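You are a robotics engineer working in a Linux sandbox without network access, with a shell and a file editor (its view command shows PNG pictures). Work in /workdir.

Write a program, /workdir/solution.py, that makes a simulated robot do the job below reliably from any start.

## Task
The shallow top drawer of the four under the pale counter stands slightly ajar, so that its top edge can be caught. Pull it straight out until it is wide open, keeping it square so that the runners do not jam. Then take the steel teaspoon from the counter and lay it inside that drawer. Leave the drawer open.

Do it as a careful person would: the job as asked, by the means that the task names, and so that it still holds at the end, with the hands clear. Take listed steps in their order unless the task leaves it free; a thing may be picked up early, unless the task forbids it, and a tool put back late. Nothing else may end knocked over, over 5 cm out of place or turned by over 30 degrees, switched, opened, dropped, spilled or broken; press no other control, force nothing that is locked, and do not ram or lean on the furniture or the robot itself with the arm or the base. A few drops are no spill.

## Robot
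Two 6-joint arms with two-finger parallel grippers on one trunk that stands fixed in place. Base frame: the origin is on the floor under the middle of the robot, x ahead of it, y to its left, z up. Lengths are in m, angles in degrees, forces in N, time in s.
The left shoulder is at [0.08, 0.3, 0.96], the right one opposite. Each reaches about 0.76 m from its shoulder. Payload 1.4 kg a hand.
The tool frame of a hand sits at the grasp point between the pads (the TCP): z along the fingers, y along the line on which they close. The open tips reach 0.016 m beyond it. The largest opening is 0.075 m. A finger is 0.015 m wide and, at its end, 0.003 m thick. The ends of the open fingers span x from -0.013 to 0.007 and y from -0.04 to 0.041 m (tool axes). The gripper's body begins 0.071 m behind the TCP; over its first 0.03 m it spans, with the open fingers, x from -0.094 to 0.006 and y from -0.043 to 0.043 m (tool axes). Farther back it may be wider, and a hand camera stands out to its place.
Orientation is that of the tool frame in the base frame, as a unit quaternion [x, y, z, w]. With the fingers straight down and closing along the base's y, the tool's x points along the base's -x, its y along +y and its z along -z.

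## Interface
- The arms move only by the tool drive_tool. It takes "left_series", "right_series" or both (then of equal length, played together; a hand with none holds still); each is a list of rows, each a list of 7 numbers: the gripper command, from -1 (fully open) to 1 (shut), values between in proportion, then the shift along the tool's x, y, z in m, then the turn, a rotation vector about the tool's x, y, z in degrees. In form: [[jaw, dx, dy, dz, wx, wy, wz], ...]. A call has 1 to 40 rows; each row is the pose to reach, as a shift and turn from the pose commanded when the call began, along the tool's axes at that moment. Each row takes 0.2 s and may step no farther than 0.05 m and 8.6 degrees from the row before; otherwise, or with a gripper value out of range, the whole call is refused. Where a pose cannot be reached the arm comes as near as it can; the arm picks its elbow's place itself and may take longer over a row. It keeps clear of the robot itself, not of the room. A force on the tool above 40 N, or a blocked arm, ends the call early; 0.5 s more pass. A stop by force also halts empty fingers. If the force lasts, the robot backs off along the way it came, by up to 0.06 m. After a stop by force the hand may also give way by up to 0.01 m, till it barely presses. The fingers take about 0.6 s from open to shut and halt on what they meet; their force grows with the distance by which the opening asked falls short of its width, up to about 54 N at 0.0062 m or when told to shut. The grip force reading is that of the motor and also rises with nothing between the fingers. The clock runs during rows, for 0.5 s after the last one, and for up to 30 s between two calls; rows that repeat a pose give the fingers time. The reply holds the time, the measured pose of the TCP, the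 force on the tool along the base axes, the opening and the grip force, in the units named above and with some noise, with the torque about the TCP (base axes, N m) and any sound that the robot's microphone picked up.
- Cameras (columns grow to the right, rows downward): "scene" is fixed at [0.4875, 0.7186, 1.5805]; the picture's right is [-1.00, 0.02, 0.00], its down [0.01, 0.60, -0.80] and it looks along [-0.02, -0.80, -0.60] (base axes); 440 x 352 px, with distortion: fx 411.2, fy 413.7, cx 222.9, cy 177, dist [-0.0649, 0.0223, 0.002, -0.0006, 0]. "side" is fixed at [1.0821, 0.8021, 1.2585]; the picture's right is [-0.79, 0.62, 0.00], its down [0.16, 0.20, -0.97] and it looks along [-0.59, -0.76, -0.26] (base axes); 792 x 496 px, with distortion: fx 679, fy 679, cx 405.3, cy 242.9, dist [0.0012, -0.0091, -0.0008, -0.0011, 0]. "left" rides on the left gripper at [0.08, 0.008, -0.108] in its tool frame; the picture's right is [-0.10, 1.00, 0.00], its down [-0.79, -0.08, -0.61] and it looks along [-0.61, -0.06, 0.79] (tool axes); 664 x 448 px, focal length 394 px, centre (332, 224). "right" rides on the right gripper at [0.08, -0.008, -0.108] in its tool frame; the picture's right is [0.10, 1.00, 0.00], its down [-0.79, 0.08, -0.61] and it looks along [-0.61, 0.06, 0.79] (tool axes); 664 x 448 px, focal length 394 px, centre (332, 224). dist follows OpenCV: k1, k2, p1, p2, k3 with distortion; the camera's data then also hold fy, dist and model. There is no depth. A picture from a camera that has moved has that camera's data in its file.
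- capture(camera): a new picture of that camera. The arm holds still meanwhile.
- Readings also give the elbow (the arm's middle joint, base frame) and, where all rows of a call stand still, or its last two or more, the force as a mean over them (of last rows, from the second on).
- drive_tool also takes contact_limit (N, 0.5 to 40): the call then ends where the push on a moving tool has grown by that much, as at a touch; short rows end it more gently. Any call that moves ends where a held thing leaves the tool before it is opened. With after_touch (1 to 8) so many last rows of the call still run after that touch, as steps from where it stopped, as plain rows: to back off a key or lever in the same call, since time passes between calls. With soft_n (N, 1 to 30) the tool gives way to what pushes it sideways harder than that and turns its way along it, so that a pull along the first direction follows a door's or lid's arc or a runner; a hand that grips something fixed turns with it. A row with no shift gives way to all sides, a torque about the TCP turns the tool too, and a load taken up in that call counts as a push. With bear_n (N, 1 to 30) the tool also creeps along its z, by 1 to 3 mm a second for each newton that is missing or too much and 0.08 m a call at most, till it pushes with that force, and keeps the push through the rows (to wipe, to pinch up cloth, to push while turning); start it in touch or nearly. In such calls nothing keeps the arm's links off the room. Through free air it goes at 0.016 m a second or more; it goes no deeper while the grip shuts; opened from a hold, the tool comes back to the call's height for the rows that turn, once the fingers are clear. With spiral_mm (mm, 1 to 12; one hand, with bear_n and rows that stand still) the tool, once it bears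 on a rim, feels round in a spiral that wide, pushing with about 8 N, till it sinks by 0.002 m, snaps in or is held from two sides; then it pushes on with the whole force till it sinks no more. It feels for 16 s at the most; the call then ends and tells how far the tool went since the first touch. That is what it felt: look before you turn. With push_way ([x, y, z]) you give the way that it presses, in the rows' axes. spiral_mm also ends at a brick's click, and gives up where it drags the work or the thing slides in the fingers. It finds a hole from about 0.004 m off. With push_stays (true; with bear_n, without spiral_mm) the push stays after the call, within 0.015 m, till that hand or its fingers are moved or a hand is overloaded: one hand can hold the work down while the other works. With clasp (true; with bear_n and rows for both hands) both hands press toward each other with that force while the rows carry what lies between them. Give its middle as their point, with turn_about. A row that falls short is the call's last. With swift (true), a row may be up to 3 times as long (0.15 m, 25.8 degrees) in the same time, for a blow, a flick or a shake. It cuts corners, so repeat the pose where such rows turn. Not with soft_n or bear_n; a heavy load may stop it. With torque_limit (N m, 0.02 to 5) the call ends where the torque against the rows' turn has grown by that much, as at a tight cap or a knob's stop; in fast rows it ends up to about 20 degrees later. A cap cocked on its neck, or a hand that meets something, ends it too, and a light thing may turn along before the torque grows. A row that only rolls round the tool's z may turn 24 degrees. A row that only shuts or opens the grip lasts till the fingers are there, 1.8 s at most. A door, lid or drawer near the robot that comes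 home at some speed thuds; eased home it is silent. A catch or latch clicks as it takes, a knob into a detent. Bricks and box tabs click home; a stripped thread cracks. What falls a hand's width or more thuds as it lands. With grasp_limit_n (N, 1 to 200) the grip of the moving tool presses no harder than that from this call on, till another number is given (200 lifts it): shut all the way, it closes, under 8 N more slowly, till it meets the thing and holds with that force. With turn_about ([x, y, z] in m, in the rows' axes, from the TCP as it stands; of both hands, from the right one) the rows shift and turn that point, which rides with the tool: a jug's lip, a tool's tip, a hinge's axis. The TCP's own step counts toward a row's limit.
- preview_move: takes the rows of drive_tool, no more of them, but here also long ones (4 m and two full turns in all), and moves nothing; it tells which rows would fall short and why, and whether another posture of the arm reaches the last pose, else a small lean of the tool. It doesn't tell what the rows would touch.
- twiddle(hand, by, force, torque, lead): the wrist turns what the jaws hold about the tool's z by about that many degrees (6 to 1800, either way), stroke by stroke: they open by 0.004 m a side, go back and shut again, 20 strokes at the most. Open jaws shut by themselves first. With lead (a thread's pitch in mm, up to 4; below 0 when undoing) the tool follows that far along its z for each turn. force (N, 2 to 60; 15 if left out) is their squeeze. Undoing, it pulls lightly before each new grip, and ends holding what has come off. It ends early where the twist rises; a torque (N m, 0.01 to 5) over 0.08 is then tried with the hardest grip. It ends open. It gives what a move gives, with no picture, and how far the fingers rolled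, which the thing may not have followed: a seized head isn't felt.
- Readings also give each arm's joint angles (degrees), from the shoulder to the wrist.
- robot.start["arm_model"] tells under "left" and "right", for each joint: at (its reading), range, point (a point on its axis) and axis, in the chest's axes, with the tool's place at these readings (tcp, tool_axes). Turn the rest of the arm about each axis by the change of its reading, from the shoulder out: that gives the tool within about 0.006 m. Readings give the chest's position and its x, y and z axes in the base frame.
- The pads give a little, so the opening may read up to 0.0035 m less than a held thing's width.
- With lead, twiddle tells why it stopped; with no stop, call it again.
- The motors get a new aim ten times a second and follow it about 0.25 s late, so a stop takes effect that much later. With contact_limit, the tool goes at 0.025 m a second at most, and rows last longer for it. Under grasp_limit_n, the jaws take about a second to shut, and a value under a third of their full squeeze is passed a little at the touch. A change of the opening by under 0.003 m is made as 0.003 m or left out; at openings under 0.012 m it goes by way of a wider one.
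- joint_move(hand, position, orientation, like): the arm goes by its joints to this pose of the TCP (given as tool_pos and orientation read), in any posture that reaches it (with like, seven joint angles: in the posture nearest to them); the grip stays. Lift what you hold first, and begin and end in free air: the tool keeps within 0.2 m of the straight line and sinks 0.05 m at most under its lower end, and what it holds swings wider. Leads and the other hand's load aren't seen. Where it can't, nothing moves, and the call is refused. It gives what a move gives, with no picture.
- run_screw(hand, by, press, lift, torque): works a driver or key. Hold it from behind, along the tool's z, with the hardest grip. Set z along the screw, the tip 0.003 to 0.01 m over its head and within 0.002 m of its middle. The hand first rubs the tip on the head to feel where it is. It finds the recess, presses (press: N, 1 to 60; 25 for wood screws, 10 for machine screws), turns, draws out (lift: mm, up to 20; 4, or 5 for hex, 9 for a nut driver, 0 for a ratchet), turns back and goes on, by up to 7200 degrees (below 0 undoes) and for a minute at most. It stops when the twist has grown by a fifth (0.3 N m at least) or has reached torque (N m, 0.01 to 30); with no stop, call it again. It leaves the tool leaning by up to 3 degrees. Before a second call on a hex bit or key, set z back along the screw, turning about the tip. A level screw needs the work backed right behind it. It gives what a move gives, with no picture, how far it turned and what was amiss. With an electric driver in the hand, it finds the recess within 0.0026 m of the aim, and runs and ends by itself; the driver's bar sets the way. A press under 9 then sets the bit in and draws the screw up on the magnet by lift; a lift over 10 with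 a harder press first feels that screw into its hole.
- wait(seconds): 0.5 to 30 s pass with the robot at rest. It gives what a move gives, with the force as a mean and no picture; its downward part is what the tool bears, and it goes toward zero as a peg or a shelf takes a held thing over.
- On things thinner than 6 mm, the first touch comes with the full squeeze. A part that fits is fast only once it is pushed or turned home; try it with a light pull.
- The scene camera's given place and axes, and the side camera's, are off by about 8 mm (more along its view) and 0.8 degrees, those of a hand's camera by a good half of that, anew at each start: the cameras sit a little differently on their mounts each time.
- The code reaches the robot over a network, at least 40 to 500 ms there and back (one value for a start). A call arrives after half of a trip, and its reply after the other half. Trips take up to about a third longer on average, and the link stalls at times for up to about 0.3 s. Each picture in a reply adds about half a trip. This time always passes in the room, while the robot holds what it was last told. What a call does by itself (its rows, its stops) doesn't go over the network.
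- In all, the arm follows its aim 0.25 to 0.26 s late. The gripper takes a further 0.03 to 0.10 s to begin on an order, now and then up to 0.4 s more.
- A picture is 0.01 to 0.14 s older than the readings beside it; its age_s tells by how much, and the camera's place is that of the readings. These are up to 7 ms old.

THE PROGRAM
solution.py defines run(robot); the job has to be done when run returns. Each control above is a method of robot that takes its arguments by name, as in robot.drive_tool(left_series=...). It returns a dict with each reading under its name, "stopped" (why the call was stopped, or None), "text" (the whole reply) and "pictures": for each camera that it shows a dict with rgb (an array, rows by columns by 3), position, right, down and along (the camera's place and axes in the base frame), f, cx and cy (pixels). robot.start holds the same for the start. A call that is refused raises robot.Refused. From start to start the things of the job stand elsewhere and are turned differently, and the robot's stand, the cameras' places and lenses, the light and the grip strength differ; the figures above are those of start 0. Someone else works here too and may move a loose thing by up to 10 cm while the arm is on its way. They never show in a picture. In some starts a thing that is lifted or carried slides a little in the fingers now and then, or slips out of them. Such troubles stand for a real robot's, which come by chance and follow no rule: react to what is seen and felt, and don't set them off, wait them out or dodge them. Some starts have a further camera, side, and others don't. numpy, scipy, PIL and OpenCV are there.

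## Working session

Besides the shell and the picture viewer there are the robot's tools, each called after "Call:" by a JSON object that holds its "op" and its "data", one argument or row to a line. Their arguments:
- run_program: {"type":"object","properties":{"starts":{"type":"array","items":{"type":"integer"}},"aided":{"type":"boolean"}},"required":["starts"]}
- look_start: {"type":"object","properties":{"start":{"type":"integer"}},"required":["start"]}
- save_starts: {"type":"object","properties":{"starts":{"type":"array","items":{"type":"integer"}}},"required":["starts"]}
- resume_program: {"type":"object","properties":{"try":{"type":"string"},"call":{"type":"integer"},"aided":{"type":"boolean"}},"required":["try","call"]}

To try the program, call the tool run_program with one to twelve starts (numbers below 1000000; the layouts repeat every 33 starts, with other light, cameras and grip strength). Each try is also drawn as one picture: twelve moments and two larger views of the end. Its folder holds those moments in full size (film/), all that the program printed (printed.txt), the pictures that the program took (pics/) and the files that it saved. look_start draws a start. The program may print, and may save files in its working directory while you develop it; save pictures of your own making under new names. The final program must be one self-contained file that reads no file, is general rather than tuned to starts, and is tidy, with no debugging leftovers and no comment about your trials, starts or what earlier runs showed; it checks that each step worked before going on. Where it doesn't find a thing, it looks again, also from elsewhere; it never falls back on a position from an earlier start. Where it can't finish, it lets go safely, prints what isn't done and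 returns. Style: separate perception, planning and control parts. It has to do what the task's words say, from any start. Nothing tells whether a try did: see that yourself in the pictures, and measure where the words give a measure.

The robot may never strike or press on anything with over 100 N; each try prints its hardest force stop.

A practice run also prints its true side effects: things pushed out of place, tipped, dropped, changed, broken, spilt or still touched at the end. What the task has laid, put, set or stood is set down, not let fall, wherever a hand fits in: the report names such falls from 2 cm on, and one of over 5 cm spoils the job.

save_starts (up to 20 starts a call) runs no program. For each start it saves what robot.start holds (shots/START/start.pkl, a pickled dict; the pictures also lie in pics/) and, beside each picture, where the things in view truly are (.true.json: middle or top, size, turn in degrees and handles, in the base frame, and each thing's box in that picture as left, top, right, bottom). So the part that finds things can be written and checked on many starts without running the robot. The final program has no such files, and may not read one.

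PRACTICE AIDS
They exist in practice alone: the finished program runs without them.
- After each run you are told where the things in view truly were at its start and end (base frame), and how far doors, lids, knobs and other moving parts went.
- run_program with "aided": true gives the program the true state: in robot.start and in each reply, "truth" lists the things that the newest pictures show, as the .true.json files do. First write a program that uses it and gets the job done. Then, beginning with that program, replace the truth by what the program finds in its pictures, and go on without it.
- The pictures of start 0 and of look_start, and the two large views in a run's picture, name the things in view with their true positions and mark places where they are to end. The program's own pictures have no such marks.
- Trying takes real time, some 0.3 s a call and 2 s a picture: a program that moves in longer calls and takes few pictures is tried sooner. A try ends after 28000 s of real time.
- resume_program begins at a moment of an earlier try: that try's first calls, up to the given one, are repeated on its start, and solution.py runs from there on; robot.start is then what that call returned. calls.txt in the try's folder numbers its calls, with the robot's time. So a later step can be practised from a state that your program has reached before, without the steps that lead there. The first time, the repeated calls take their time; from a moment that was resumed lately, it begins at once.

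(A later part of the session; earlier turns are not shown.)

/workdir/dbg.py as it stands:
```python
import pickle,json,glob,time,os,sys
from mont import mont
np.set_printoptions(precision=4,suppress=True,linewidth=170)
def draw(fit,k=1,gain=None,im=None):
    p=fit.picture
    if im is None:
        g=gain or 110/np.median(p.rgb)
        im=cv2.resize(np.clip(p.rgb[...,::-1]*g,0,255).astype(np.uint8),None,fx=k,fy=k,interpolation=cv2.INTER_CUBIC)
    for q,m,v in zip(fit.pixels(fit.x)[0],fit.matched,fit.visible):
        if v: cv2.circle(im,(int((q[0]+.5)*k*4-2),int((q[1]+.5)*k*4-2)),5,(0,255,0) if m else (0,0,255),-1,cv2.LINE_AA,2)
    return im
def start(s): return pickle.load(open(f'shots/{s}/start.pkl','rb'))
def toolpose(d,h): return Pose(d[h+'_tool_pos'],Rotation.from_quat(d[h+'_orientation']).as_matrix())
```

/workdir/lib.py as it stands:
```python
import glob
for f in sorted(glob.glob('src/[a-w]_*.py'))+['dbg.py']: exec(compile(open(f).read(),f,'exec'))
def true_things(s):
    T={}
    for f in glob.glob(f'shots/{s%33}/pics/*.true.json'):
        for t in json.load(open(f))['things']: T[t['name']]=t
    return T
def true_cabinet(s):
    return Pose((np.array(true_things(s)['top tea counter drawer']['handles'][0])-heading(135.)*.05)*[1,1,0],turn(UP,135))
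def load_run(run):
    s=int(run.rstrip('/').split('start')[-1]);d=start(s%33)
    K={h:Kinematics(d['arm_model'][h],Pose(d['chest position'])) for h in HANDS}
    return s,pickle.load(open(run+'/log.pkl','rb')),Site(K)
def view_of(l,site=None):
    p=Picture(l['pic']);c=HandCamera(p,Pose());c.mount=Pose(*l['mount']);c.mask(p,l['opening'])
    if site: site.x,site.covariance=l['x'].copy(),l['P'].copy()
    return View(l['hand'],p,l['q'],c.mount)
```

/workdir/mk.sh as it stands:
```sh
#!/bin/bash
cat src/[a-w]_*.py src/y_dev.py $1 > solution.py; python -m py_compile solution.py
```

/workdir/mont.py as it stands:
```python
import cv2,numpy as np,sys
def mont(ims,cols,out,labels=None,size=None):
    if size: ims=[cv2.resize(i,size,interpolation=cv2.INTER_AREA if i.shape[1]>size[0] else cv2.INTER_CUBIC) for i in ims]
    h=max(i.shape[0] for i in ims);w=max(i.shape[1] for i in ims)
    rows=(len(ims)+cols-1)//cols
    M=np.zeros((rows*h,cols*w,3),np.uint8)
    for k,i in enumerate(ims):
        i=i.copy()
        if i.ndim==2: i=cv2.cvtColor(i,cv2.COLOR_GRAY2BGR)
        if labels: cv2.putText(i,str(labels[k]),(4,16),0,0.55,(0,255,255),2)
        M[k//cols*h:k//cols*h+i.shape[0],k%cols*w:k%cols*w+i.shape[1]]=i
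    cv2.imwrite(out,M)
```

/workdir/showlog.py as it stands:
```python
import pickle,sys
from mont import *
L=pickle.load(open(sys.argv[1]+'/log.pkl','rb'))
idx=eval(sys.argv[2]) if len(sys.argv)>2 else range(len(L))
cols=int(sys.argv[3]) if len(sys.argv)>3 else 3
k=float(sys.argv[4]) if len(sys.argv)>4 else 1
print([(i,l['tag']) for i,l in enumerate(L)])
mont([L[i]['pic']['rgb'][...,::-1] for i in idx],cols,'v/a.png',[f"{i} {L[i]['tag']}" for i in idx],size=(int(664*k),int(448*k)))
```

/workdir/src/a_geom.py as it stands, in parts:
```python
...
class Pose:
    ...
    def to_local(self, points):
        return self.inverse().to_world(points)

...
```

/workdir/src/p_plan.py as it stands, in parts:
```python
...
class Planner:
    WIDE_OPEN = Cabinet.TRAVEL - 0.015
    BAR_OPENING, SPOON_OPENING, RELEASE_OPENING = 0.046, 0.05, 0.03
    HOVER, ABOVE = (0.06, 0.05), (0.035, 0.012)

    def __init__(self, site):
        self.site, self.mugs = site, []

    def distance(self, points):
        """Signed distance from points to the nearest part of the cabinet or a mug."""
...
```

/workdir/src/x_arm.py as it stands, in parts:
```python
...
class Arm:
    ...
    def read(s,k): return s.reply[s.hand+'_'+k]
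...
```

Call:
{"op": "run_program", "data": {
  "starts": [24,0,21,30],
  "aided": true
}}

```text
start 24: the program ran to its end; ended at 115 s after 65 calls; force stops 0; side effects: none; picture: runs/007_start24/film.png
truly, at the start (base frame, m): top tea counter drawer middle [0.922, -0.09, 0.787], slid to 0.05 (shut 0.0, open 0.475); teaspoon middle [0.51, -0.315, 0.917], turned -134.0 degrees; kitchen timer middle [0.396, -0.495, 0.927], turned -135.0 degrees; dial middle [0.396, -0.495, 0.958], turned to 0.0 degrees (shut 0.0, open 355.0); electric cooking pot heat dial middle [0.631, -0.504, 0.962], turned to 210.0 degrees (shut 210.0, open 0.0); left tea counter cupboard door middle [0.455, -0.348, 0.515], turned to 0.0 degrees (shut 0.0, open 94.0); mug middle [0.719, -0.314, 0.957], turned -115.0 degrees
truly, at the end (base frame, m): top tea counter drawer middle [0.637, 0.195, 0.787], slid to 0.4529 (shut 0.0, open 0.475); teaspoon middle [0.54, 0.103, 0.775], turned 163.0 degrees; top tea counter drawer inside top [0.684, 0.148, 0.768], turned -135.0 degrees; dial middle [0.396, -0.495, 0.958], turned to 0.0 degrees (shut 0.0, open 355.0); kitchen timer middle [0.396, -0.495, 0.927], turned -135.0 degrees; electric cooking pot heat dial middle [0.631, -0.504, 0.962], turned to 210.0 degrees (shut 210.0, open 0.0); induction plate heat dial middle [0.19, -0.77, 0.947], turned to 210.0 degrees (shut 210.0, open 0.0); electric cooking pot lid middle [0.723, -0.596, 1.125], turned -135.0 degrees; mug middle [0.719, -0.314, 0.957], turned -115.0 degrees; induction plate middle [0.371, -0.838, 0.942], turned -135.0 degrees; electric cooking pot middle [0.723, -0.596, 1.005], turned -135.0 degrees
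truly, parts that move: top tea counter drawer slides from 0 (shut) to 475 (open) mm: 50 at the start, 50 to 452.9 on the way, 452.9 at the end; dial turns from 0 (shut) to 355 (open) degrees: 0 at the start, 0 to 0 on the way, 0 at the end; electric cooking pot heat dial turns from 210 (shut) to 0 (open) degrees: 210 at the start, 210 to 210 on the way, 210 at the end; left tea counter cupboard door turns from 0 (shut) to 94 (open) degrees: 0 at the start, 0 to 0 on the way, 0 at the end; induction plate heat dial turns from 210 (shut) to 0 (open) degrees: 210 at the start, 210 to 210 on the way, 210 at the end; second tea counter drawer slides from 0 (shut) to 475 (open) mm: 0 at the start, 0 to 0 on the way, 0 at the end; kettle switch turns from 0 (shut) to 14 (open) degrees: 0 at the start, 0 to 0 on the way, 0 at the end; third tea counter drawer slides from 0 (shut) to 475 (open) mm: 0 at the start, 0 to 0 on the way, 0 at the end
, 6.5] op 0.0047 54.2  
  look 14 grasp innov [-0.8 -0.4  0.6] [-0.1 -0.  -0.2] share 0.86 50 open 0.4602
gripped 0.0047 [-0.062  0.448  0.917] 86.0 20 [0.905, 0.929]
  r t 87.0 n 5 at [-0.0575  0.4671  0.939 ] q [ -6.  29.  79.  55.  72. -40.] F [-5.1, 1.6, -3.3] op 0.0047 53.4  
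  r t 88.2 n 3 at [-0.0621  0.4684  0.9591] q [ -7.  27.  77.  57.  72. -40.] F [4.3, -1.1, -0.4] op 0.0047 54.1  
  look 15 held innov [ 0.1 -0.2  0.5] [ 0.1 -0.  -0. ] share 0.94 58 open 0.46
lifted 0.0047 [-0.062  0.463  0.945] 86.0 20 [0.933, 0.958]
place [   0.22     0.135    0.77  -154.611   40.      15.   ]
  r t 96.6 n 28 at [0.2214 0.1384 0.8398] q [ 45.  67.  39.  42. 120.  61.] F [-0.6, -1.3, 0.4] op 0.0047 54.1  
  look 16 held innov [-0.2 -1.6 -0.4] [ 0.1 -0.   0.1] share 0.73 40 open 0.4599
carried True 0.0047 [0.21  0.133 0.828] 26.0 15 [0.803, 0.853]
  r t 98.5 n 2 at [0.2236 0.1386 0.8105] q [ 45.  69.  43.  37. 120.  62.] F [5.8, 4.9, 0.9] op 0.0047 54.0  
  r t 100.2 n 5 at [0.2259 0.1352 0.7924] q [ 45.  71.  42.  35. 120.  62.] F [-1.7, -2.6, 2.0] op 0.0047 54.4  
  r t 101.2 n 2 at [0.2255 0.1332 0.7904] q [ 45.  71.  44.  33. 120.  63.] F [5.4, 6.0, 2.5] op 0.0047 53.8  
  r t 102.3 n 2 at [0.2255 0.1352 0.7889] q [ 45.  71.  43.  34. 120.  63.] F [-7.1, -8.2, 3.9] op 0.0047 53.7  
  look 17 none
down 0.0047 [0.215 0.131 0.78 ] 29.0 22 [0.761, 0.799]
  r t 104.4 n 1 at [0.2267 0.1332 0.79  ] q [ 45.  71.  44.  33. 120.  63.] F [-2.6, -2.9, 2.6] op 0.0295 0.1  
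  r t 105.6 n 3 at [0.226  0.1563 0.8111] q [ 45.  72.  35.  49. 120.  62.] F [-2.7, -2.1, -1.5] op 0.0295 0.1  
  look 18 laid innov [-0.5 -3.8 -0.8] [-0.  -0.1  0.2] share 0.74 26 open 0.4597
laid [0.212 0.134 0.775] 28.0 13 [0.764, 0.785]
  r t 109.9 n 13 at [0.2311 0.2582 0.9646] q [40. 50. 37. 73. 90.  0.] F [-9.1, -9.3, -3.9] op 0.0295 0.1  
  look 19 laid innov [ 0.4 -2.4  1. ] [-0.1 -0.   0.1] share 0.72 57 open 0.4589
  r t 115.0 n 18 at [-0.0231  0.6585  1.0832] q [-25.  -2.  85.  72.  90.  -0.] F [3.6, -0.6, 3.5] op 0.0295 0.0  









































opening 0.4605 0.4529
spoon [-0.062  0.45   0.91 ] 91.0 r 0.458 [-97.  28.] 8.0
gripped 0.0047 [-0.062  0.448  0.917] 86.0 20 [0.905, 0.929]
lifted 0.0047 [-0.062  0.463  0.945] 86.0 20 [0.933, 0.958]
place [   0.22     0.135    0.77  -154.611   40.      15.   ]
carried True 0.0047 [0.21  0.133 0.828] 26.0 15 [0.803, 0.853]
down 0.0047 [0.215 0.131 0.78 ] 29.0 22 [0.761, 0.799]
laid [0.212 0.134 0.775] 28.0 13 [0.764, 0.785]

start 0: the program ran to its end; ended at 127 s after 63 calls; force stops 0; side effects: none; picture: runs/007_start0/film.png
truly, at the start (base frame, m): top tea counter drawer middle [0.886, -0.196, 0.787], slid to 0.05 (shut 0.0, open 0.475); teaspoon middle [0.626, -0.267, 0.917], turned -86.0 degrees; kitchen timer middle [0.361, -0.601, 0.927], turned -135.0 degrees; dial middle [0.361, -0.601, 0.958], turned to 0.0 degrees (shut 0.0, open 355.0); electric cooking pot heat dial middle [0.596, -0.61, 0.962], turned to 210.0 degrees (shut 210.0, open 0.0); mug middle [0.771, -0.332, 0.957], turned -115.0 degrees; left tea counter cupboard door middle [0.42, -0.454, 0.515], turned to 0.0 degrees (shut 0.0, open 94.0)
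truly, at the end (base frame, m): top tea counter drawer middle [0.601, 0.089, 0.787], slid to 0.4542 (shut 0.0, open 0.475); teaspoon middle [0.543, -0.077, 0.775], turned -50.0 degrees; top tea counter drawer inside top [0.648, 0.043, 0.768], turned -135.0 degrees; dial middle [0.361, -0.601, 0.958], turned to 0.0 degrees (shut 0.0, open 355.0); kitchen timer middle [0.361, -0.601, 0.927], turned -135.0 degrees; electric cooking pot heat dial middle [0.596, -0.61, 0.962], turned to 210.0 degrees (shut 210.0, open 0.0)
truly, parts that move: top tea counter drawer slides from 0 (shut) to 475 (open) mm: 50 at the start, 50 to 454.2 on the way, 454.2 at the end; dial turns from 0 (shut) to 355 (open) degrees: 0 at the start, 0 to 0 on the way, 0 at the end; electric cooking pot heat dial turns from 210 (shut) to 0 (open) degrees: 210 at the start, 210 to 210 on the way, 210 at the end; left tea counter cupboard door turns from 0 (shut) to 94 (open) degrees: 0 at the start, 0 to 0 on the way, 0 at the end; second tea counter drawer slides from 0 (shut) to 475 (open) mm: 0 at the start, 0 to 0 on the way, 0 at the end; kettle switch turns from 0 (shut) to 14 (open) degrees: 0 at the start, 0 to 0 on the way, 0 at the end; third tea counter drawer slides from 0 (shut) to 475 (open) mm: 0 at the start, 0 to 0 on the way, 0 at the end
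 [3.5, 2.0, 1.9] op 0.0499 0.1  
  r t 92.8 n 1 at [-0.0546  0.2317  0.9259] q [ 10.  50.  49.  49. 123.  53.] F [2.3, 2.1, 3.6] op 0.0499 0.3  
  r t 94.0 n 1 at [-0.0545  0.232   0.9254] q [ 10.  50.  50.  49. 123.  53.] F [-6.3, -1.7, 2.2] op 0.0499 0.1  
  look 13 none
  r t 96.6 n 1 at [-0.0552  0.2338  0.9258] q [ 10.  50.  50.  49. 123.  53.] F [-1.7, 0.2, 1.6] op 0.002 54.0  
  look 14 none
gripped 0.002 [-0.063  0.232  0.92 ] 169.0 88 [0.9, 0.941]
  r t 99.6 n 5 at [-0.0421  0.2396  0.9483] q [ 11.  49.  44.  58. 122.  54.] F [-9.3, -3.1, -3.0] op 0.002 54.1  
  r t 101.0 n 2 at [-0.0396  0.2322  0.9556] q [ 11.  49.  43.  58. 123.  55.] F [-7.5, -2.7, -3.5] op 0.002 54.2  
  look 15 none
lifted 0.002 [-0.047  0.234  0.948] 169.0 88 [0.929, 0.967]
place [   0.14     0.15     0.77  -169.782   40.       0.   ]
  r t 108.2 n 18 at [0.1452 0.1457 0.8351] q [ 33.  52.  64.  40. 125.  67.] F [5.4, 5.2, -0.2] op 0.002 53.8  
  look 16 held innov [-1.1 -5.8  0.6] [-0.4  0.1  0.1] share 0.56 24 open 0.4619
carried True 0.002 [0.131 0.139 0.828] -178.0 88 [0.809, 0.847]
  r t 110.6 n 2 at [0.1476 0.1498 0.8086] q [ 33.  53.  69.  36. 125.  67.] F [1.8, 1.7, 1.2] op 0.002 54.2  
  r t 112.5 n 5 at [0.1468 0.1513 0.7853] q [ 33.  54.  72.  31. 125.  67.] F [0.0, 0.8, 2.3] op 0.002 54.0  
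  look 17 none
down 0.002 [0.132 0.148 0.779] -179.0 88 [0.761, 0.798]
  r t 115.4 n 1 at [0.1472 0.1535 0.7831] q [ 33.  55.  72.  32. 125.  67.] F [-6.8, -4.1, 1.7] op 0.0299 0.1  
  r t 117.0 n 4 at [0.147  0.1556 0.8296] q [ 33.  51.  67.  42. 125.  67.] F [-5.8, -5.1, -1.8] op 0.0299 0.1  
  look 18 laid innov [0.1 0.2 0.5] [ 0.1  0.1 -0. ] share 0.63 22 open 0.4619
laid [0.132 0.158 0.775] 175.0 0 [0.768, 0.782]
  r t 121.7 n 12 at [0.1673 0.2346 0.9712] q [25. 41. 49. 75. 87.  4.] F [5.5, 3.6, 1.5] op 0.0299 0.1  
  look 19 laid innov [-0.5 -3.7  0.3] [-0.   0.2  0.1] share 0.75 36 open 0.4625
  r t 126.7 n 14 at [0.0362 0.5526 1.0769] q [-25.  -3.  85.  73.  89.  -0.] F [3.5, -1.2, 4.1] op 0.0299 0.1  









































opening 0.4618 0.4542
spoon [-0.061  0.234  0.91 ] 139.0 r 0.575 [-182.   42.] 39.0
gripped 0.002 [-0.063  0.232  0.92 ] 169.0 88 [0.9, 0.941]
lifted 0.002 [-0.047  0.234  0.948] 169.0 88 [0.929, 0.967]
place [   0.14     0.15     0.77  -169.782   40.       0.   ]
carried True 0.002 [0.131 0.139 0.828] -178.0 88 [0.809, 0.847]
down 0.002 [0.132 0.148 0.779] -179.0 88 [0.761, 0.798]
laid [0.132 0.158 0.775] 175.0 0 [0.768, 0.782]

start 21: the program ran to its end; ended at 115 s after 65 calls; force stops 0; side effects: none; picture: runs/007_start21/film.png
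truly, at the start (base frame, m): top tea counter drawer middle [0.886, -0.126, 0.787], slid to 0.05 (shut 0.0, open 0.475); teaspoon middle [0.697, -0.134, 0.917], turned -106.0 degrees; kitchen timer middle [0.361, -0.53, 0.927], turned -135.0 degrees; dial middle [0.361, -0.53, 0.958], turned to 0.0 degrees (shut 0.0, open 355.0); electric cooking pot heat dial middle [0.596, -0.539, 0.962], turned to 210.0 degrees (shut 210.0, open 0.0); left tea counter cupboard door middle [0.42, -0.383, 0.515], turned to 0.0 degrees (shut 0.0, open 94.0)
truly, at the end (base frame, m): top tea counter drawer middle [0.604, 0.157, 0.787], slid to 0.4495 (shut 0.0, open 0.475); teaspoon middle [0.567, 0.016, 0.775], turned -173.0 degrees; top tea counter drawer inside top [0.651, 0.11, 0.768], turned -135.0 degrees; dial middle [0.361, -0.53, 0.958], turned to 0.0 degrees (shut 0.0, open 355.0); kitchen timer middle [0.361, -0.53, 0.927], turned -135.0 degrees; electric cooking pot heat dial middle [0.596, -0.539, 0.962], turned to 210.0 degrees (shut 210.0, open 0.0); electric cooking pot lid middle [0.688, -0.631, 1.125], turned -135.0 degrees; electric cooking pot middle [0.688, -0.631, 1.005], turned -135.0 degrees; induction plate heat dial middle [0.155, -0.805, 0.947], turned to 210.0 degrees (shut 210.0, open 0.0)
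truly, parts that move: top tea counter drawer slides from 0 (shut) to 475 (open) mm: 50 at the start, 50 to 449.5 on the way, 449.5 at the end; dial turns from 0 (shut) to 355 (open) degrees: 0 at the start, 0 to 0 on the way, 0 at the end; electric cooking pot heat dial turns from 210 (shut) to 0 (open) degrees: 210 at the start, 210 to 210 on the way, 210 at the end; left tea counter cupboard door turns from 0 (shut) to 94 (open) degrees: 0 at the start, 0 to 0 on the way, 0 at the end; induction plate heat dial turns from 210 (shut) to 0 (open) degrees: 210 at the start, 210 to 210 on the way, 210 at the end; second tea counter drawer slides from 0 (shut) to 475 (open) mm: 0 at the start, 0 to 0 on the way, 0 at the end; kettle switch turns from 0 (shut) to 14 (open) degrees: 0 at the start, 0 to 0 on the way, 0 at the end; third tea counter drawer slides from 0 (shut) to 475 (open) mm: 0 at the start, 0 to 0 on the way, 0 at the end
 86.0 n 1 at [-0.0644  0.1434  0.9268] q [14. 62. 34. 34. 87. -4.] F [-0.8, -0.4, 1.8] op 0.0018 56.9  
  look 14 grasp innov [-0.3  0.3 -0.4] [ 0.1  0.  -0.2] share 0.81 30 open 0.4573
gripped 0.0018 [-0.07   0.139  0.92 ] 73.0 93 [0.9, 0.941]
  r t 88.7 n 5 at [-0.0543  0.161   0.9374] q [14. 60. 32. 42. 87. -4.] F [-1.2, -0.8, -3.0] op 0.0018 56.7  
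  r t 90.1 n 3 at [-0.0581  0.1579  0.9654] q [14. 58. 32. 41. 87. -4.] F [-8.3, -2.1, -3.8] op 0.0018 57.2  
  look 15 held innov [-0.2 -0.1 -0.6] [ 0.1 -0.1  0.1] share 0.85 34 open 0.4573
lifted 0.0018 [-0.063  0.153  0.958] 73.0 92 [0.937, 0.979]
place [   0.14     0.12     0.77  -147.501   40.       0.   ]
  r t 96.2 n 16 at [0.1443 0.1206 0.8368] q [ 39.  64.  42.  42. 120.  43.] F [-10.7, -10.3, 0.0] op 0.0018 57.0  
  look 16 held innov [-0.2 -0.6  0.4] [-0.1  0.   0. ] share 0.7 28 open 0.4573
carried True 0.0018 [0.135 0.117 0.828] 42.0 91 [0.806, 0.851]
  r t 98.2 n 2 at [0.1461 0.1226 0.8094] q [ 39.  67.  44.  40. 121.  43.] F [3.2, 3.5, 1.9] op 0.0018 57.3  
  r t 99.9 n 5 at [0.1457 0.1213 0.7881] q [ 39.  68.  47.  35. 121.  43.] F [-1.3, -1.5, 2.4] op 0.0018 57.7  
  r t 100.8 n 1 at [0.1449 0.1209 0.7876] q [ 39.  68.  47.  35. 121.  44.] F [-7.2, -5.7, 1.3] op 0.0018 56.9  
  r t 101.7 n 1 at [0.1444 0.1206 0.7875] q [ 39.  68.  46.  36. 121.  44.] F [0.6, 1.0, 2.7] op 0.0018 57.3  
  look 17 none
down 0.0018 [0.136 0.118 0.78 ] 41.0 91 [0.757, 0.802]
  r t 104.4 n 1 at [0.1449 0.1222 0.7871] q [ 39.  68.  46.  36. 121.  44.] F [-0.8, -1.2, 1.9] op 0.0297 0.0  
  r t 105.7 n 3 at [0.1474 0.1329 0.8174] q [ 39.  68.  39.  47. 120.  44.] F [-4.0, -4.9, -0.5] op 0.0297 0.0  
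  look 18 none
laid [0.131 0.125 0.775] 52.0 0 [0.767, 0.782]
  r t 109.4 n 10 at [0.1655 0.2331 0.9693] q [34. 44. 46. 70. 91.  0.] F [-3.3, -1.9, 0.2] op 0.0297 0.1  
  look 19 laid innov [-0.4  0.5  1.4] [0.1 0.  0.1] share 0.71 45 open 0.4559
  r t 114.6 n 16 at [-0.0193  0.6027  1.0761] q [-24.  -2.  85.  72.  91.  -0.] F [6.4, -2.6, 4.9] op 0.0297 0.1  









































opening 0.4573 0.4495
spoon [-0.067  0.139  0.91 ] 119.0 r 0.663 [-116.   48.] 55.0
gripped 0.0018 [-0.07   0.139  0.92 ] 73.0 93 [0.9, 0.941]
lifted 0.0018 [-0.063  0.153  0.958] 73.0 92 [0.937, 0.979]
place [   0.14     0.12     0.77  -147.501   40.       0.   ]
carried True 0.0018 [0.135 0.117 0.828] 42.0 91 [0.806, 0.851]
down 0.0018 [0.136 0.118 0.78 ] 41.0 91 [0.757, 0.802]
laid [0.131 0.125 0.775] 52.0 0 [0.767, 0.782]

start 30: the program ran to its end; ended at 114 s after 70 calls; force stops 0; side effects: none; picture: runs/007_start30/film.png
truly, at the start (base frame, m): top tea counter drawer middle [0.922, -0.161, 0.787], slid to 0.05 (shut 0.0, open 0.475); teaspoon middle [0.482, -0.396, 0.917], turned 177.0 degrees; kitchen timer middle [0.396, -0.566, 0.927], turned -135.0 degrees; dial middle [0.396, -0.566, 0.958], turned to 0.0 degrees (shut 0.0, open 355.0); mug middle [0.683, -0.421, 0.957], turned -115.0 degrees; electric cooking pot heat dial middle [0.631, -0.575, 0.962], turned to 210.0 degrees (shut 210.0, open 0.0); mug middle [0.753, -0.279, 0.957], turned -155.0 degrees; left tea counter cupboard door middle [0.455, -0.418, 0.515], turned to 0.0 degrees (shut 0.0, open 94.0)
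truly, at the end (base frame, m): top tea counter drawer middle [0.636, 0.125, 0.787], slid to 0.4537 (shut 0.0, open 0.475); teaspoon middle [0.591, -0.015, 0.775], turned 150.0 degrees; top tea counter drawer inside top [0.683, 0.078, 0.768], turned -135.0 degrees; dial middle [0.396, -0.566, 0.958], turned to 0.0 degrees (shut 0.0, open 355.0); kitchen timer middle [0.396, -0.566, 0.927], turned -135.0 degrees; electric cooking pot heat dial middle [0.631, -0.575, 0.962], turned to 210.0 degrees (shut 210.0, open 0.0); mug middle [0.683, -0.421, 0.957], turned -115.0 degrees
truly, parts that move: top tea counter drawer slides from 0 (shut) to 475 (open) mm: 50 at the start, 50 to 453.7 on the way, 453.7 at the end; dial turns from 0 (shut) to 355 (open) degrees: 0 at the start, 0 to 0 on the way, 0 at the end; electric cooking pot heat dial turns from 210 (shut) to 0 (open) degrees: 210 at the start, 210 to 210 on the way, 210 at the end; left tea counter cupboard door turns from 0 (shut) to 94 (open) degrees: 0 at the start, 0 to 0 on the way, 0 at the end; second tea counter drawer slides from 0 (shut) to 475 (open) mm: 0 at the start, 0 to 0 on the way, 0 at the end; kettle switch turns from 0 (shut) to 14 (open) degrees: 0 at the start, 0 to 0 on the way, 0 at the end; third tea counter drawer slides from 0 (shut) to 475 (open) mm: 0 at the start, 0 to 0 on the way, 0 at the end
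.  82. -14.] F [1.6, -2.3, 6.2] op 0.05 0.1  
  r t 85.3 n 1 at [-0.0953  0.5005  0.929 ] q [-20.  26.  87.  38.  82. -14.] F [-3.0, -0.4, 4.8] op 0.05 0.1  
  look 15 none
  r t 87.1 n 1 at [-0.094   0.4988  0.9291] q [-20.  26.  87.  38.  82. -14.] F [1.6, -0.9, 5.4] op 0.0053 50.8  
  look 16 none
gripped 0.0053 [-0.095  0.497  0.917] 44.0 15 [0.906, 0.928]
  r t 89.3 n 5 at [-0.0756  0.5126  0.9356] q [-20.  24.  86.  45.  82. -15.] F [-4.0, 1.3, -2.8] op 0.0053 50.7  
  r t 90.7 n 4 at [-0.084   0.5101  0.9635] q [-20.  22.  83.  46.  82. -15.] F [5.4, -1.3, 0.5] op 0.0053 50.7  
  look 17 none
lifted 0.0053 [-0.084  0.508  0.95 ] 44.0 15 [0.939, 0.96]
place [   0.14     0.135    0.77  -167.341   25.      15.   ]
  r t 99.6 n 31 at [0.1402 0.1379 0.8399] q [ 29.  62.  44.  45. 105.  61.] F [5.8, 3.6, 1.3] op 0.0053 51.0  
  look 18 held innov [ 0.3 -1.   0.1] [-0.1 -0.   0.1] share 0.91 31 open 0.4609
carried True 0.0053 [0.141 0.132 0.827] 15.0 3 [0.817, 0.838]
  r t 101.3 n 2 at [0.1422 0.1379 0.8091] q [ 28.  65.  47.  41. 104.  62.] F [-7.2, -4.4, 0.6] op 0.0053 51.2  
  r t 102.7 n 4 at [0.142  0.1372 0.7875] q [ 28.  66.  49.  38. 105.  62.] F [-1.6, 0.1, 1.7] op 0.0053 51.2  
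  r t 103.5 n 1 at [0.1432 0.1371 0.7871] q [ 28.  66.  49.  38. 104.  62.] F [-3.3, -2.3, 2.0] op 0.0053 50.6  
  look 19 none
down 0.0053 [0.142 0.132 0.775] 14.0 1 [0.767, 0.784]
  r t 105.2 n 1 at [0.1446 0.1297 0.7905] q [ 29.  66.  49.  36. 104.  62.] F [-6.5, -4.0, 1.6] op 0.0303 0.0  
  r t 106.4 n 3 at [0.1466 0.1477 0.828 ] q [ 29.  65.  42.  50. 104.  62.] F [4.1, 3.3, -1.1] op 0.0303 0.0  
  look 20 none
laid [0.143 0.131 0.775] 15.0 5 [0.766, 0.783]
  r t 110.0 n 11 at [0.1721 0.2422 0.9596] q [28. 44. 47. 68. 91.  1.] F [3.6, 2.2, 0.2] op 0.0303 0.0  
  look 21 laid innov [-0.6 -5.1  1.3] [-0.   0.   0.1] share 0.84 53 open 0.4615
  r t 114.4 n 15 at [0.0302 0.604  1.08  ] q [-25.  -2.  84.  73.  89.  -1.] F [5.9, -3.4, 5.4] op 0.0303 0.0  









































opening 0.4609 0.4537
spoon [-0.05   0.477  0.91 ] 42.0 r 0.437 [-138.   28.] 0.0
spoon [-0.096  0.499  0.91 ] 45.0 r 0.467 [-138.   28.] 3.0
gripped 0.0053 [-0.095  0.497  0.917] 44.0 15 [0.906, 0.928]
lifted 0.0053 [-0.084  0.508  0.95 ] 44.0 15 [0.939, 0.96]
place [   0.14     0.135    0.77  -167.341   25.      15.   ]
carried True 0.0053 [0.141 0.132 0.827] 15.0 3 [0.817, 0.838]
down 0.0053 [0.142 0.132 0.775] 14.0 1 [0.767, 0.784]
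laid [0.143 0.131 0.775] 15.0 5 [0.766, 0.783]
```

View /workdir/runs/007_start24/film.png

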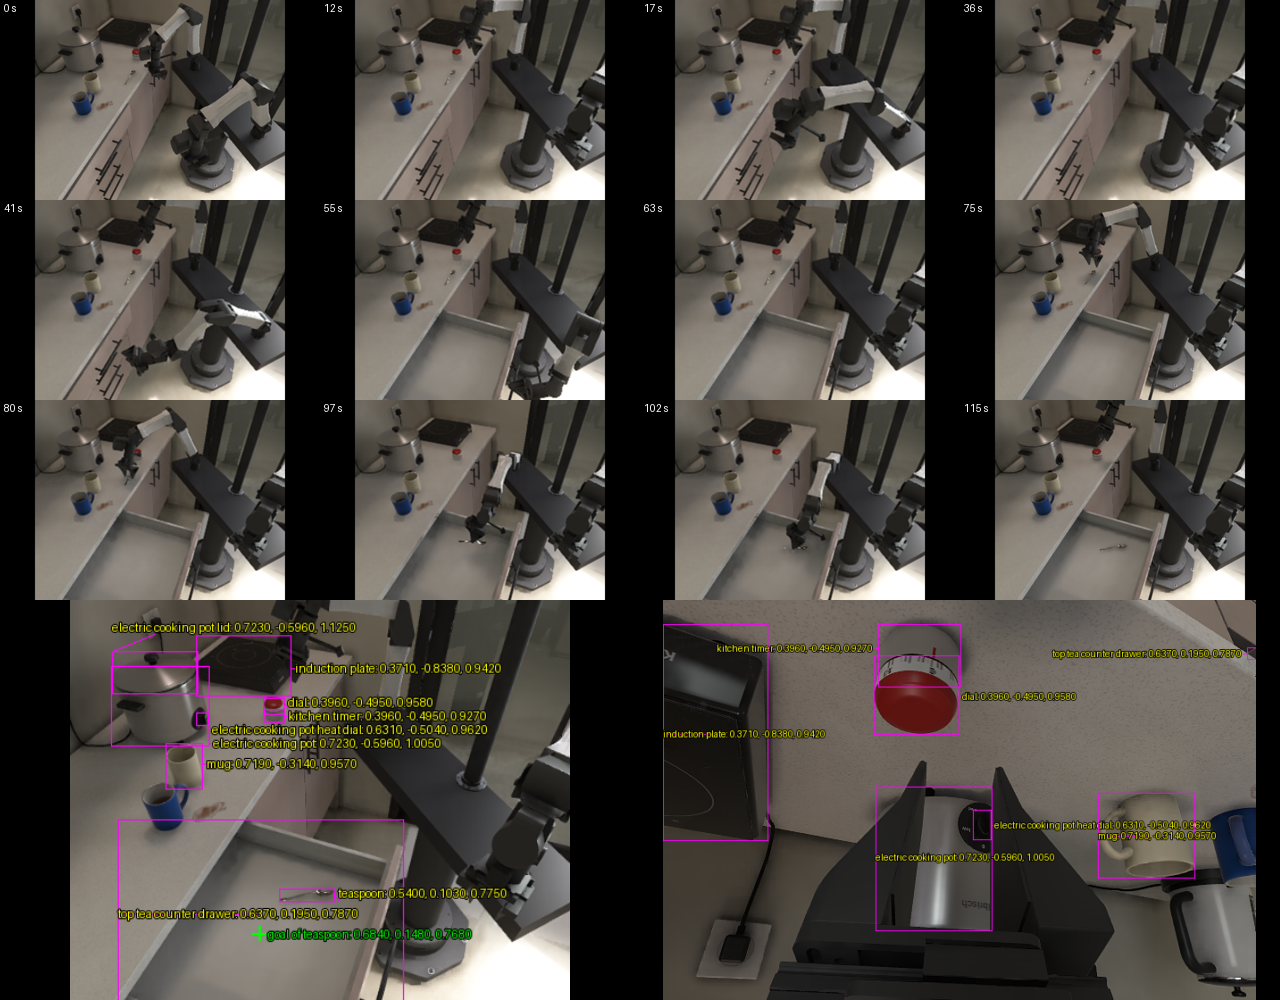

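```bash
cd /workdir; python showlog.py runs/007_start0 "range(8,20)" 4 0.75
```

```text
[(0, ''), (1, 'cal'), (2, 'cal'), (3, 'cal'), (4, 'cal'), (5, 'pull'), (6, 'pull'), (7, 'pull'), (8, 'over'), (9, 'over'), (10, 'over'), (11, 'hover'), (12, 'above'), (13, 'grasp'), (14, 'grasp'), (15, 'held'), (16, 'held'), (17, 'held'), (18, 'laid'), (19, 'laid')]
```

View /workdir/v/a.png

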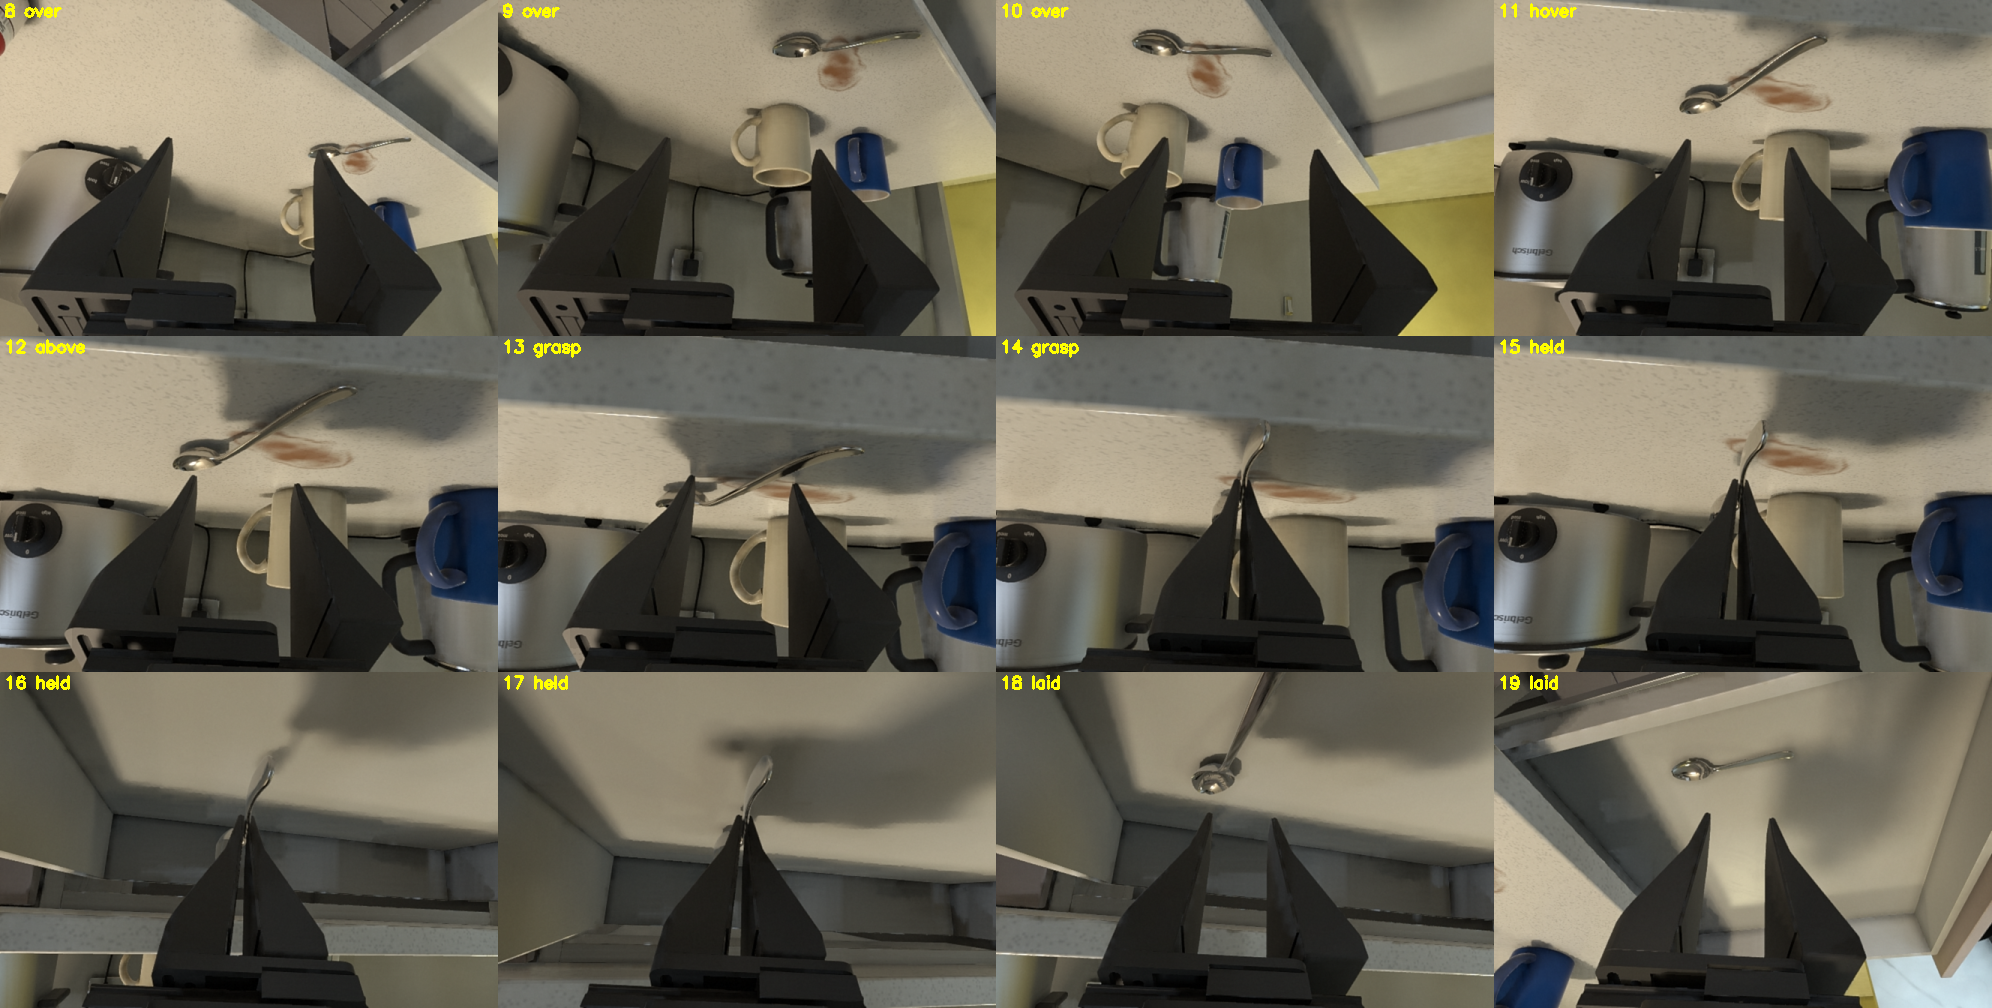

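```bash
cd /workdir; python - <<'E'
exec(open('lib.py').read())
s,L,site=load_run('runs/007_start24');C=true_cabinet(s)
T={}
for l in L:
    for t in l['truth']: T[t['name']]=t
for n,t in T.items(): print(n,C.to_local(t['centre']).round(3),t.get('size'),t.get('foot_top_z'),t.get('yaw'),[k for k in t if k not in('name','centre','size','yaw','box','foot_top_z')])
E
sed -i 's/WIDE_OPEN = Cabinet.TRAVEL - 0.015/WIDE_OPEN = Cabinet.TRAVEL - 0.008/' src/p_plan.py
sed -i "s/print('\\\\n'\*40)/print(' '*1500)/" e5.py; tail -2 e5.py; ./mk.sh e5.py
```

```text
top tea counter drawer [0.208 0.    0.787] None None None ['handles', 'moves', 'axis', 'now', 'shut_open']
teaspoon [0.212 0.134 0.775] [0.14, 0.029, 0.014] [0.764, 0.785] 163.0 ['tilt', 'handles']
dial [-0.109  0.658  0.958] None None None ['moves', 'axis', 'pivot', 'now', 'shut_open']
kitchen timer [-0.109  0.658  0.927] [0.062, 0.062, 0.034] [0.91, 0.944] -135.0 ['tilt']
electric cooking pot heat dial [-0.282  0.499  0.962] None None None ['handles', 'moves', 'axis', 'pivot', 'now', 'shut_open']
mug [-0.21   0.302  0.957] [0.116, 0.078, 0.095] [0.91, 1.005] -115.0 ['tilt', 'handles']
induction plate heat dial [-0.158  0.998  0.947] None None None ['handles', 'moves', 'axis', 'pivot', 'now', 'shut_open']
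second tea counter drawer [-0.245  0.001  0.641] None None None ['handles', 'moves', 'axis', 'now', 'shut_open']
electric cooking pot lid [-0.412  0.499  1.125] [0.24, 0.236, 0.063] [1.093, 1.156] -135.0 ['tilt', 'handles']
induction plate [-0.334  0.919  0.942] [0.29, 0.34, 0.065] [0.91, 0.975] -135.0 ['tilt']
electric cooking pot [-0.412  0.499  1.005] [0.3, 0.236, 0.19] [0.91, 1.1] -135.0 ['tilt', 'handles']
kettle switch [-0.303 -0.094  0.948] None None None ['handles', 'moves', 'axis', 'pivot', 'now', 'shut_open']
    finally:
        save();print(' '*1500);print('\n'.join(S))Traceback (most recent call last):
  File "<stdin>", line 6, in <module>
KeyError: 'centre'
```

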